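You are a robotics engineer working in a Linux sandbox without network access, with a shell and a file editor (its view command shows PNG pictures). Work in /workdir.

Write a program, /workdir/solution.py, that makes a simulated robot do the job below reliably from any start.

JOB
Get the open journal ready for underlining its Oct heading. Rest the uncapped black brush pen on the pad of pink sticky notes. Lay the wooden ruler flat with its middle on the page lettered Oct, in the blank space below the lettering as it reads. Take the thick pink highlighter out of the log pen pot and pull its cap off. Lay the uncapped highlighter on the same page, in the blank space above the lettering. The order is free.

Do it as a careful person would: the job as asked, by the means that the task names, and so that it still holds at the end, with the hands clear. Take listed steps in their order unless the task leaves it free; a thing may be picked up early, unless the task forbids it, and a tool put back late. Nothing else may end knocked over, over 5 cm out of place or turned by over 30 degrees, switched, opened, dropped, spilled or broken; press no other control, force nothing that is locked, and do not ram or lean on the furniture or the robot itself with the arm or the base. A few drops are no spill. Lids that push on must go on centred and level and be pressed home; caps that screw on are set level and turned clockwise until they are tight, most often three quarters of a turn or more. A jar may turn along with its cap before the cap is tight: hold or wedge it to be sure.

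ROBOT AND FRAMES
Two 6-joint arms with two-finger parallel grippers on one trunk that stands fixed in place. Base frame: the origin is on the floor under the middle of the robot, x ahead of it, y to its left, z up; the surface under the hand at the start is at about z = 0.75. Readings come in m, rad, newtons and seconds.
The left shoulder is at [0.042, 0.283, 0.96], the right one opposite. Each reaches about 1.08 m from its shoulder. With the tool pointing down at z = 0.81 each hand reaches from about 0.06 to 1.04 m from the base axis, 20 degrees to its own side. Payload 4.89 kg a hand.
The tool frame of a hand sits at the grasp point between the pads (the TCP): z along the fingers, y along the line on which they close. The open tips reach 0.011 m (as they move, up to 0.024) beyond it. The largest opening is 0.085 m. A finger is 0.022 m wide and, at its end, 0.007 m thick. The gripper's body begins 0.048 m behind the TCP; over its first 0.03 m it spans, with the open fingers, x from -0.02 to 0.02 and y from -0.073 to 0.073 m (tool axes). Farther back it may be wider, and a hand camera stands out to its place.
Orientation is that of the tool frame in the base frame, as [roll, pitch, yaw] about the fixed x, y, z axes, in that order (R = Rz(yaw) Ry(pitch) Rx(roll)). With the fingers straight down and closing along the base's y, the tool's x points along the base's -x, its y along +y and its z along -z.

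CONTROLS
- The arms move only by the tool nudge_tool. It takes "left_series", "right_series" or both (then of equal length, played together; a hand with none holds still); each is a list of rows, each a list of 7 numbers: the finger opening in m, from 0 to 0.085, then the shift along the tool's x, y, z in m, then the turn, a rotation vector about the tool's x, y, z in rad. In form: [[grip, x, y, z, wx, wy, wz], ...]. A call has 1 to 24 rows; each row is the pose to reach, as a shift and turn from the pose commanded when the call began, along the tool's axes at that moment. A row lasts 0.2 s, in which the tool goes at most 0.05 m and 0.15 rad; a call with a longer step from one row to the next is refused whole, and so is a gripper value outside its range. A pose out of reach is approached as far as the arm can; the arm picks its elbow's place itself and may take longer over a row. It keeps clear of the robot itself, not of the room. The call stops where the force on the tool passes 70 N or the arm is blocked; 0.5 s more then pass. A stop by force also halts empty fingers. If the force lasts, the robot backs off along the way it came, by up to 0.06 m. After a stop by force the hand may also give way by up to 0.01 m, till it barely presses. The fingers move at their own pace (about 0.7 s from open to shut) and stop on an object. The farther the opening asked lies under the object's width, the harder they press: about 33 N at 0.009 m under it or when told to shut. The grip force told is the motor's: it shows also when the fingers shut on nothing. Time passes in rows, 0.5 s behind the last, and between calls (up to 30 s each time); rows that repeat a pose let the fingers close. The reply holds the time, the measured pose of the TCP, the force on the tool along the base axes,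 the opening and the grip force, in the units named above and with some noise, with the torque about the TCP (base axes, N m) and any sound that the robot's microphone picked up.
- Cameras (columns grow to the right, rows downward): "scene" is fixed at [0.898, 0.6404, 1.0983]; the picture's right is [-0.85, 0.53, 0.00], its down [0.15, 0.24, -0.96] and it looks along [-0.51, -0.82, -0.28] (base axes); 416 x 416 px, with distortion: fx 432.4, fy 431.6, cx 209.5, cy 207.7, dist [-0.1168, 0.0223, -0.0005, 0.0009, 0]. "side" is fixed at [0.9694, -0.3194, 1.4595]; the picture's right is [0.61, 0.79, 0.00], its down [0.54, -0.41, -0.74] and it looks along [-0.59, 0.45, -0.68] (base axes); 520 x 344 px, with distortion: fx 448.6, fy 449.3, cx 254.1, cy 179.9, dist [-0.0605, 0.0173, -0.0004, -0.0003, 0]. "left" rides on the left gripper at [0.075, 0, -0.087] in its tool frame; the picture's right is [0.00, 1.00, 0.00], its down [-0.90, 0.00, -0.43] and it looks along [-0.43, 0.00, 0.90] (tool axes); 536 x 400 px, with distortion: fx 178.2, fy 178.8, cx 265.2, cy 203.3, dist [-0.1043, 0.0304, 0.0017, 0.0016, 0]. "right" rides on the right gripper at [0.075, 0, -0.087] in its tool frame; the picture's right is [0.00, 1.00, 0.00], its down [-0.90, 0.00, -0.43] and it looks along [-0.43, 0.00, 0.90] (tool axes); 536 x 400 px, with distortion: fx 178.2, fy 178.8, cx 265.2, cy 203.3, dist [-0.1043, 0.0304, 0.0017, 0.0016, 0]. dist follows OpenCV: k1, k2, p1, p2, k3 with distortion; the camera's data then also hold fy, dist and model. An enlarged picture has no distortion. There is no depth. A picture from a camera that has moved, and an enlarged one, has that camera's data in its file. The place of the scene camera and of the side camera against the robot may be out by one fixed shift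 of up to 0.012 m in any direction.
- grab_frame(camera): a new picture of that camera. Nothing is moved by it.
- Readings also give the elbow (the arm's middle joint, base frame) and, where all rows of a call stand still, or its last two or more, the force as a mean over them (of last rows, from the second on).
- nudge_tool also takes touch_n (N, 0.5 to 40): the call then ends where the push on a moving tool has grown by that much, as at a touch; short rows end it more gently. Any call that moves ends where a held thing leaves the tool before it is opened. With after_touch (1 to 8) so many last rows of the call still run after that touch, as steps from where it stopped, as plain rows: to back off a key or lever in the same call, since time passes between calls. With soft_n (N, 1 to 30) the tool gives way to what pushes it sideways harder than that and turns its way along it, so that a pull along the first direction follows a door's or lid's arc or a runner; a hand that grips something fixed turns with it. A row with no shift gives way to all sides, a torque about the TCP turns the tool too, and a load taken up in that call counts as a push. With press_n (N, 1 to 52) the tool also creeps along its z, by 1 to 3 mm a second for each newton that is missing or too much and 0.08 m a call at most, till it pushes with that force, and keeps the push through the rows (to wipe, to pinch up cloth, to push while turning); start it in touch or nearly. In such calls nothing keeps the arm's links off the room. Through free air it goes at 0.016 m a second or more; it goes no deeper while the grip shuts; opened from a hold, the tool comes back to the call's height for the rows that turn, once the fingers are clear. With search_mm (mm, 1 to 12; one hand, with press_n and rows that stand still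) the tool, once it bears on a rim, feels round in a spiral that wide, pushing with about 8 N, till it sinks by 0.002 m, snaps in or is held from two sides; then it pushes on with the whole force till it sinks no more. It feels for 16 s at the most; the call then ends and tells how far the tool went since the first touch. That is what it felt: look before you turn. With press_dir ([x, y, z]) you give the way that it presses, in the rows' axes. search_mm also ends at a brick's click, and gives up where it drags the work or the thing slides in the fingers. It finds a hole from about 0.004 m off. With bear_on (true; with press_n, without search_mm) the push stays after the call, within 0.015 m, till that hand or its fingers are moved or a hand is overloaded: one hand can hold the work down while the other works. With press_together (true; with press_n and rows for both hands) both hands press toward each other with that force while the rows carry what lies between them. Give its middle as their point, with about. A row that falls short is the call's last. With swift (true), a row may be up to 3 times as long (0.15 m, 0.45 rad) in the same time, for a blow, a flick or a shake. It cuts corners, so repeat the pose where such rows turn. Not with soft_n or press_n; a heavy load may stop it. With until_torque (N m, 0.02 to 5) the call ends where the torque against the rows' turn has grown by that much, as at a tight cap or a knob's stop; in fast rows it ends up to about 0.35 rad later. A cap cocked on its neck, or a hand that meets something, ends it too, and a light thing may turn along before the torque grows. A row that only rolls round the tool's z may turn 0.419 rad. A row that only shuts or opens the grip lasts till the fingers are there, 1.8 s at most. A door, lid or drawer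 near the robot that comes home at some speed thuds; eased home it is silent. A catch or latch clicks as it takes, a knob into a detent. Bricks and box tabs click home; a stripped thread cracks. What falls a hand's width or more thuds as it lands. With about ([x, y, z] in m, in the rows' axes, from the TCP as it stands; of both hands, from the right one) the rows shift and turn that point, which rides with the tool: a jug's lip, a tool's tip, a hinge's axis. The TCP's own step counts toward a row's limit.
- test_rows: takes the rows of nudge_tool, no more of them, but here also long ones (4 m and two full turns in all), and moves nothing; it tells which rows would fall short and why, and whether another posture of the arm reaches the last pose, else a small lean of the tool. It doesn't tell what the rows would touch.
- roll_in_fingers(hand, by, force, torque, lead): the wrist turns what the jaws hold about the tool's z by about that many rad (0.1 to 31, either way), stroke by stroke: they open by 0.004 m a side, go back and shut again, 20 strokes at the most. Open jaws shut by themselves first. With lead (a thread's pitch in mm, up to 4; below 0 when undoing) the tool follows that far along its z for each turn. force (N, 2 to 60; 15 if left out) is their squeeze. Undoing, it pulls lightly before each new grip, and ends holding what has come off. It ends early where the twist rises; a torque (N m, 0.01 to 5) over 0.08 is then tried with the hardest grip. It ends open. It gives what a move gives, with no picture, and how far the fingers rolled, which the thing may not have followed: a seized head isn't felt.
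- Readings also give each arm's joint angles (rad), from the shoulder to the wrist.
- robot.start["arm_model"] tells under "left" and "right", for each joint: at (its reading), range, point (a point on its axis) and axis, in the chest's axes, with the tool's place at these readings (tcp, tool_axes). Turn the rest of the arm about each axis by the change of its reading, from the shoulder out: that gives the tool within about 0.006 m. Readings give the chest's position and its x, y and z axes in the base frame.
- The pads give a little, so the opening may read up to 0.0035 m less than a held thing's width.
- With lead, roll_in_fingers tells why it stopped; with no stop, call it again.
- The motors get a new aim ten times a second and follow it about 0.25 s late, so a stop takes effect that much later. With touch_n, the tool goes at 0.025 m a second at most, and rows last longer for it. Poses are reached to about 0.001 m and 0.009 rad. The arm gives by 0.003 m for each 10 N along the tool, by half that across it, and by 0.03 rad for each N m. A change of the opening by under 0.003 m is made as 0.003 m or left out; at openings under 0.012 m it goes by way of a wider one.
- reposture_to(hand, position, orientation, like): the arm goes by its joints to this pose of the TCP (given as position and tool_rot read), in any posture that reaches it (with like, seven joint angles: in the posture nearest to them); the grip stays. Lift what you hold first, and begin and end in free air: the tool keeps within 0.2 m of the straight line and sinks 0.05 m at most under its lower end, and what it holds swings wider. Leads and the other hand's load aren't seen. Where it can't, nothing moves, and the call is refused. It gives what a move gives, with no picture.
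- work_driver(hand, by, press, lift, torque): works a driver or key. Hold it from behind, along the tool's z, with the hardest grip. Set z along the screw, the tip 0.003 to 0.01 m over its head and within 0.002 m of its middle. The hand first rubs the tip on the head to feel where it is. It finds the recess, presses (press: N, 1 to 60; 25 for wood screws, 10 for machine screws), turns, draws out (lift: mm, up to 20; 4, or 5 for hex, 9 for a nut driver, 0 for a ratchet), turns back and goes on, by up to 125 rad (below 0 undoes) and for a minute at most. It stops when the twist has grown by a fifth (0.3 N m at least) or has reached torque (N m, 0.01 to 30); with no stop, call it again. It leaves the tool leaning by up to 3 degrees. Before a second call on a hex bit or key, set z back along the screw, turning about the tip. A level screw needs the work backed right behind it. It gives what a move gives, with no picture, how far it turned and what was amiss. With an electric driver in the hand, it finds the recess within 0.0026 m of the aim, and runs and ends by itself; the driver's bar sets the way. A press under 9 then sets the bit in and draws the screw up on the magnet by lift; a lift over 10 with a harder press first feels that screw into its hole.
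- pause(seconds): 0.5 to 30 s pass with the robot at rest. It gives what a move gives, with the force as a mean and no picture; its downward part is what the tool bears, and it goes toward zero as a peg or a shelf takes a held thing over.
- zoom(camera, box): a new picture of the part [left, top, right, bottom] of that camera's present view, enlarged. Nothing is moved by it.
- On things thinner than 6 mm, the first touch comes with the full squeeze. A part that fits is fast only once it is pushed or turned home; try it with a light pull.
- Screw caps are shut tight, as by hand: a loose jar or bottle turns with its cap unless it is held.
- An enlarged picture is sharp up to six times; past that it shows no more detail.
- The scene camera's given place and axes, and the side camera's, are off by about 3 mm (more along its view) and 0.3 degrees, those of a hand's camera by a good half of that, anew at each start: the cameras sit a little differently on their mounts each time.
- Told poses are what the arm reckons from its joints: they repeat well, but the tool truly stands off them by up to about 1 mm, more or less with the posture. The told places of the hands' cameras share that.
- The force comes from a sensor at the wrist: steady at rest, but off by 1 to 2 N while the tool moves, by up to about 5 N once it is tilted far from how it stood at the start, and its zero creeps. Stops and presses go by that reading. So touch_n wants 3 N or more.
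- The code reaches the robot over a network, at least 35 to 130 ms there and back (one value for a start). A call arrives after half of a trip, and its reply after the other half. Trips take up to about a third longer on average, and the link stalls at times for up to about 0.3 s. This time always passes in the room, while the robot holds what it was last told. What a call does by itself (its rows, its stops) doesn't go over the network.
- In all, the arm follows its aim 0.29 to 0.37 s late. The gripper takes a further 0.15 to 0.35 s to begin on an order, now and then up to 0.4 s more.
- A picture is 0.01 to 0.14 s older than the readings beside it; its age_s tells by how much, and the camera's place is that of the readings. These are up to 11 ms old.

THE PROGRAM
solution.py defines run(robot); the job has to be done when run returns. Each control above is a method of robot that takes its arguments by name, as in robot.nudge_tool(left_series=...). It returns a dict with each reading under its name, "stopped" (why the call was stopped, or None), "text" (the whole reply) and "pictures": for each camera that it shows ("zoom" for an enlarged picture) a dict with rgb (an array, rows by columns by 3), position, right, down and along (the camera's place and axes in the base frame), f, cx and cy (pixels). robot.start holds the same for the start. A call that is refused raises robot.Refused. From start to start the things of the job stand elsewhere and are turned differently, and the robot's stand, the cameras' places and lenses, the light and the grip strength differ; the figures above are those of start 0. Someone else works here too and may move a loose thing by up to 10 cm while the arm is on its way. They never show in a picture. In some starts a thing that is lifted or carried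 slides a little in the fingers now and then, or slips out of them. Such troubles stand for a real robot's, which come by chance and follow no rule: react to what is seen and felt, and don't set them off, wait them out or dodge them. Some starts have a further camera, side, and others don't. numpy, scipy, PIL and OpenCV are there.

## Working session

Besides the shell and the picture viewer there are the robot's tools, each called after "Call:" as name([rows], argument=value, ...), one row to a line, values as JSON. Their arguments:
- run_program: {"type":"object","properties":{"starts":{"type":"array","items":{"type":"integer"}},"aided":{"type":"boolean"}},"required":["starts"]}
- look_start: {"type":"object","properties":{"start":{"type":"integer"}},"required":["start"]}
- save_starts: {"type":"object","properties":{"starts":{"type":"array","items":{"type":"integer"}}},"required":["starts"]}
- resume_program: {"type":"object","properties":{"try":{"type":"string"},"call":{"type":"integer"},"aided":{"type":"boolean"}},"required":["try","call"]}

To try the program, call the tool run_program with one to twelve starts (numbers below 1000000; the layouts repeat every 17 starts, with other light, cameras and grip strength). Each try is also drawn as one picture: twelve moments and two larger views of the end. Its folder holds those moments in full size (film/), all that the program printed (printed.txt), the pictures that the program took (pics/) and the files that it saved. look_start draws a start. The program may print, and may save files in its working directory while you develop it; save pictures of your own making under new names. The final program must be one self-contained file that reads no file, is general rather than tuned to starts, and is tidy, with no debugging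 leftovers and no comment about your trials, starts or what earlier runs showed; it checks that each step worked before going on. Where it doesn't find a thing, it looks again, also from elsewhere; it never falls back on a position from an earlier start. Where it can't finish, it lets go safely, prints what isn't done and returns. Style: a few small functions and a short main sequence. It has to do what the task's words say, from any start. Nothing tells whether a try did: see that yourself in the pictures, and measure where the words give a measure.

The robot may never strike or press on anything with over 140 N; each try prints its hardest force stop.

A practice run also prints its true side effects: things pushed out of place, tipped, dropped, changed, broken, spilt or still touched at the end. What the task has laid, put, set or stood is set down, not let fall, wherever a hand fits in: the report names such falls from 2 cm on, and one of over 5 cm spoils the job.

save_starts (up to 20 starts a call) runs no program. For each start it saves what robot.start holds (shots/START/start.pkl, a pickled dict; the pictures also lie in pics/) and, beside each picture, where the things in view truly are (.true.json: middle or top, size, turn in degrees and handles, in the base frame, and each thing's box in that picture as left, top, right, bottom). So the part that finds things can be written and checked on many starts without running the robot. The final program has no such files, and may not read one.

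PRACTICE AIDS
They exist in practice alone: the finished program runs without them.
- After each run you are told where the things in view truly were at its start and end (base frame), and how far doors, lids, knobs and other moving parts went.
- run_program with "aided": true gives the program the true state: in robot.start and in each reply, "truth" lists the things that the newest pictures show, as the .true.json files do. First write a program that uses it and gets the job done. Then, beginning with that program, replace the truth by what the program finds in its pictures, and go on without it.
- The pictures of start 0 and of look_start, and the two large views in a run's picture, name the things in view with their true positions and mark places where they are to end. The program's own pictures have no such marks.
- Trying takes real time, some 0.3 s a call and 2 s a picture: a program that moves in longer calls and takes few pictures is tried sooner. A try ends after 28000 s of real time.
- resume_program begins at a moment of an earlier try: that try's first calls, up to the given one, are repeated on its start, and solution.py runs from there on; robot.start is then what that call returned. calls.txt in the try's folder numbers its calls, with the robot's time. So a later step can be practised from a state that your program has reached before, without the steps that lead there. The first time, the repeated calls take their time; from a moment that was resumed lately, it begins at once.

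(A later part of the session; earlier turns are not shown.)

View /tmp/ends.png

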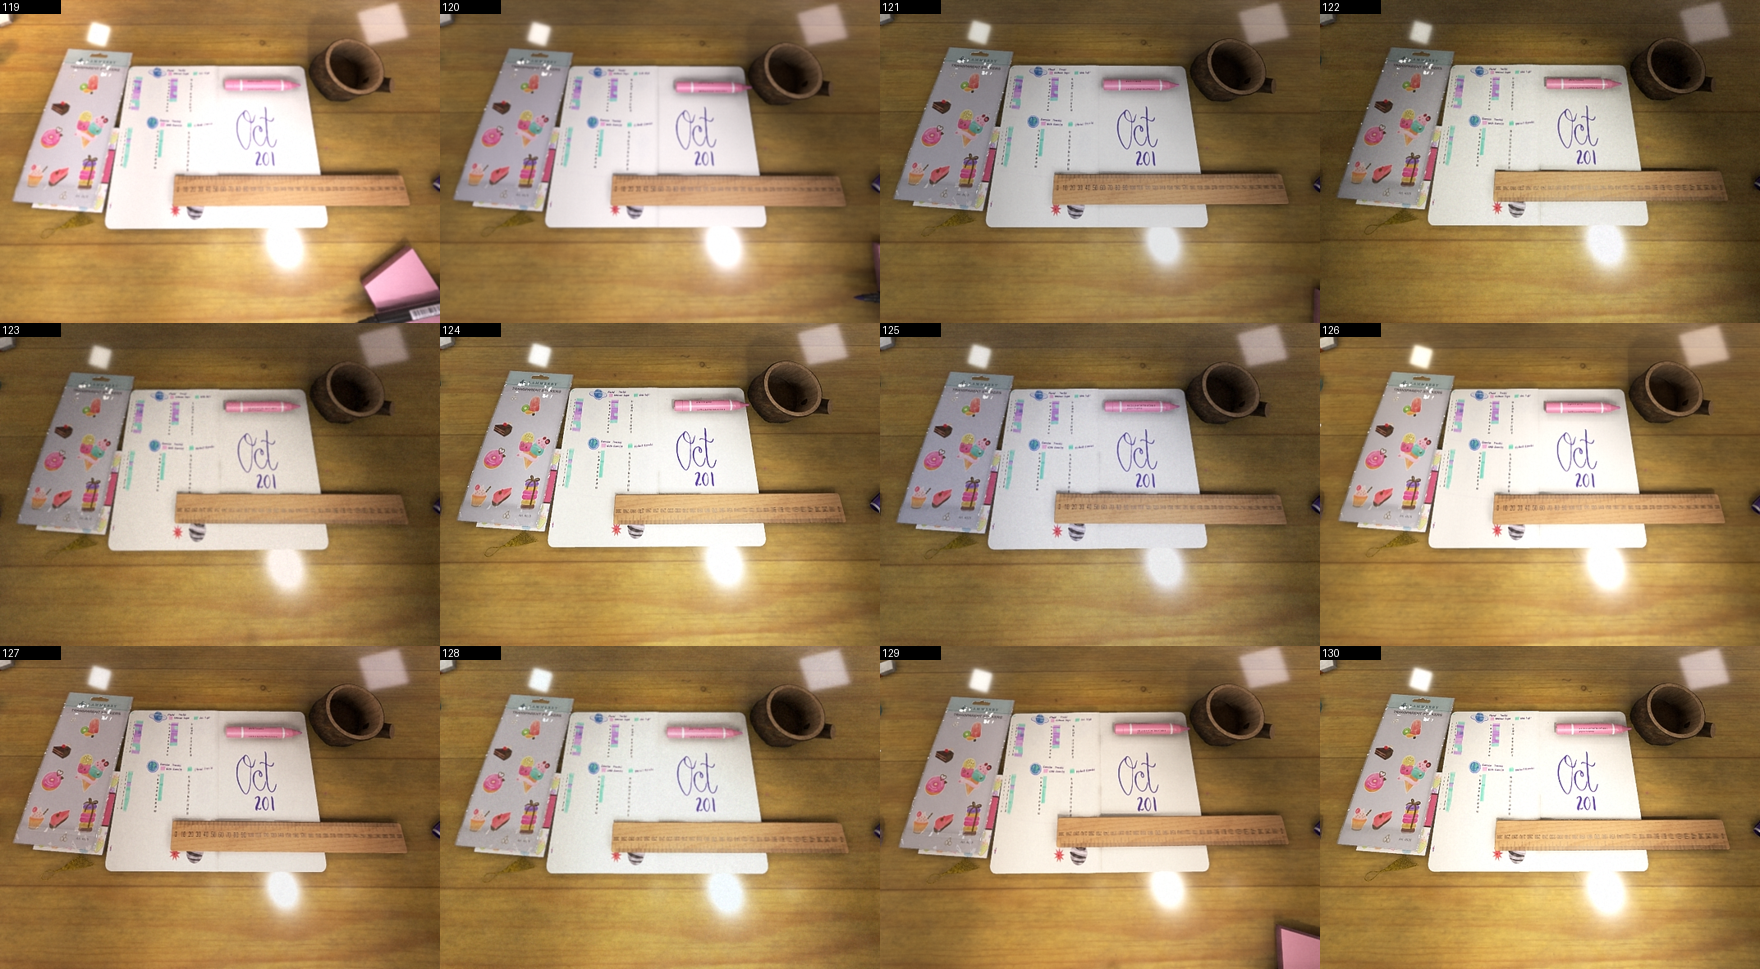

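View /tmp/seq121.png

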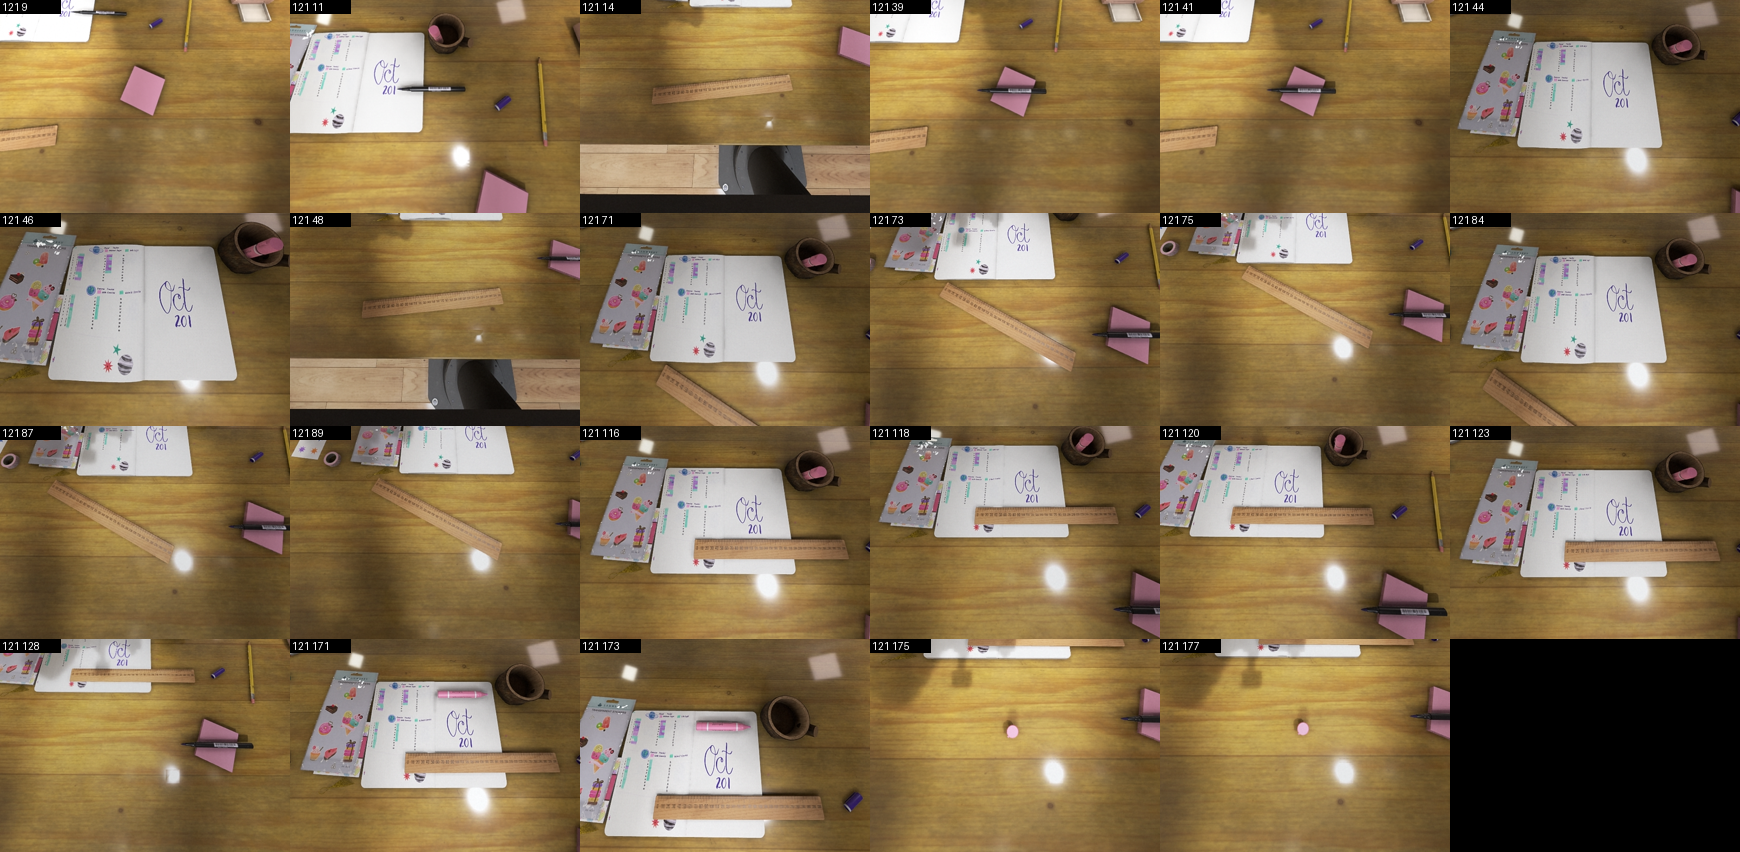

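View /tmp/seq125.png

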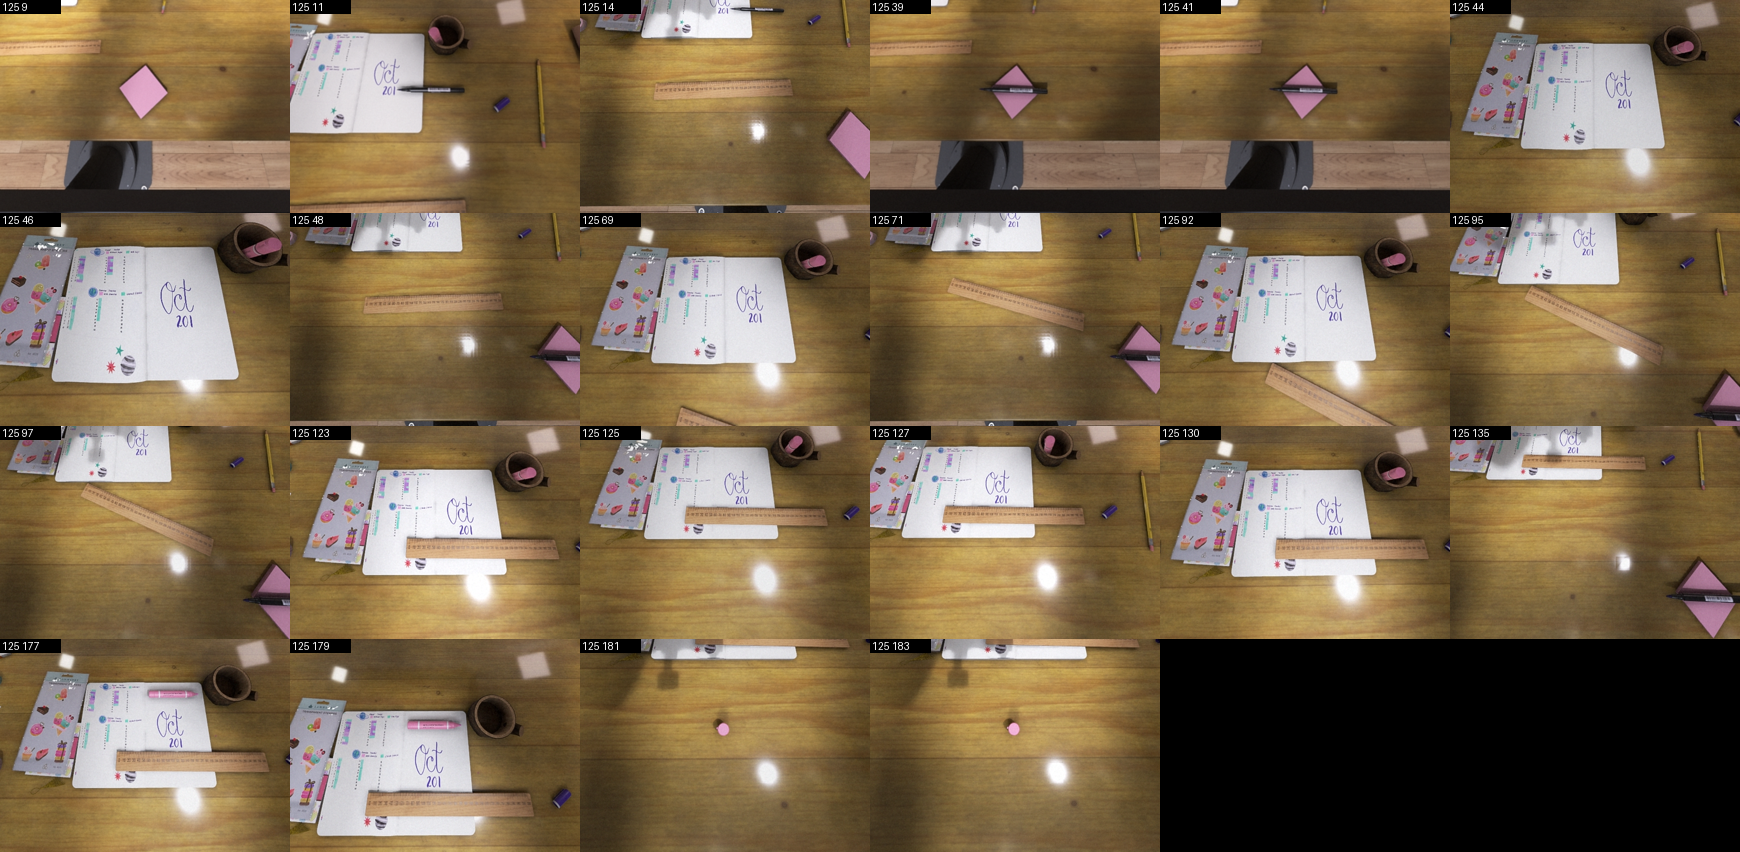

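View /tmp/seq129.png

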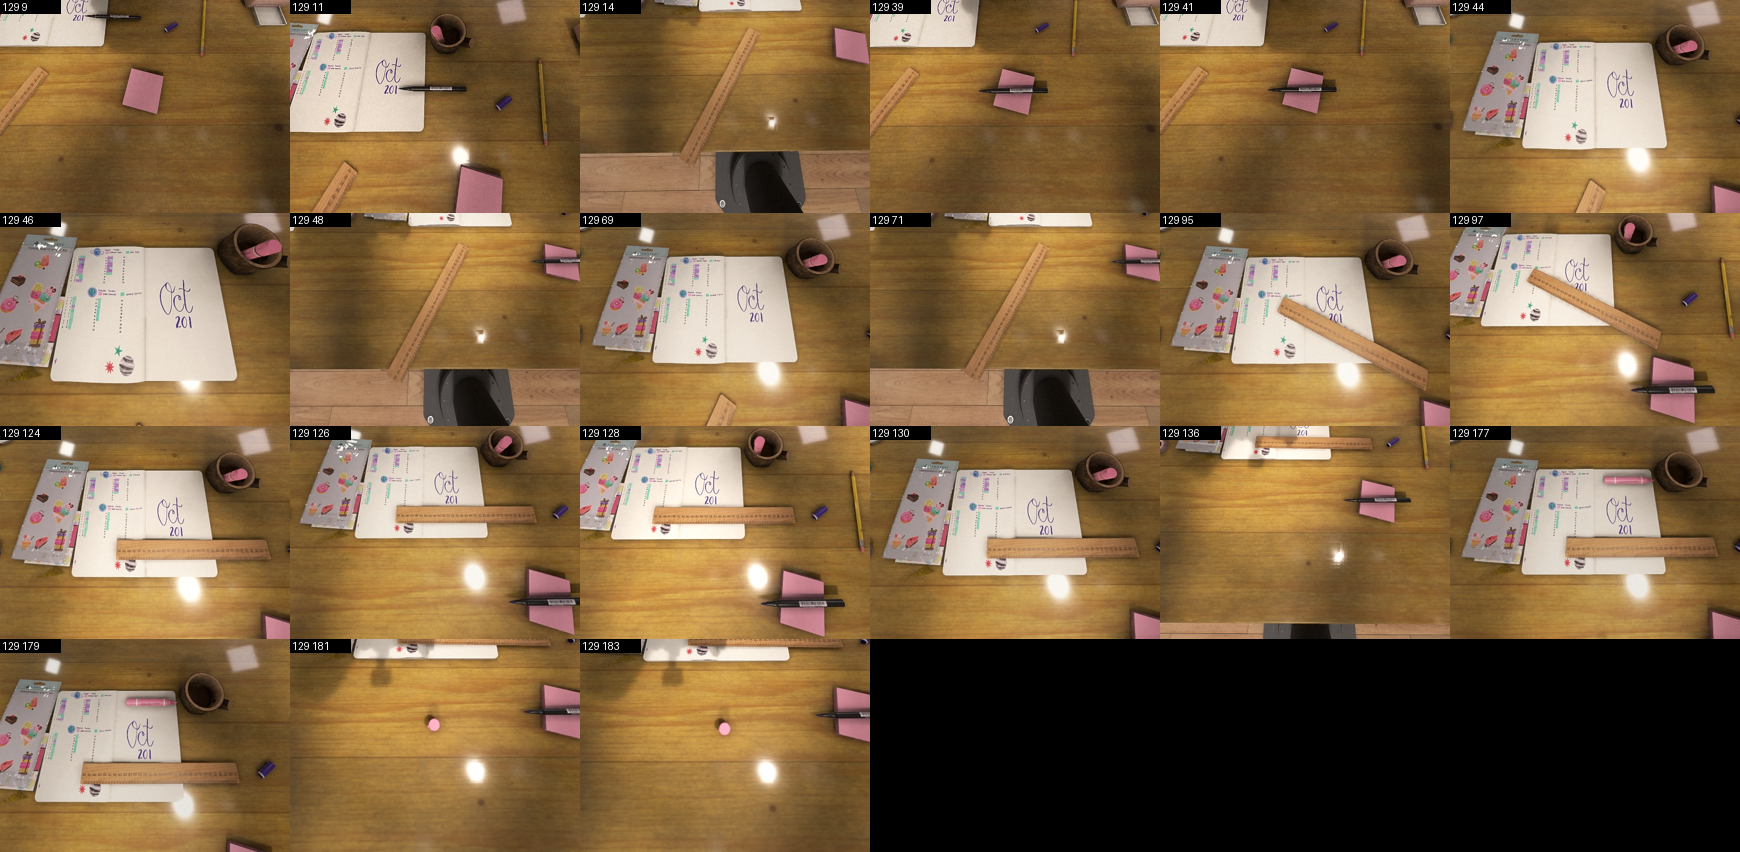

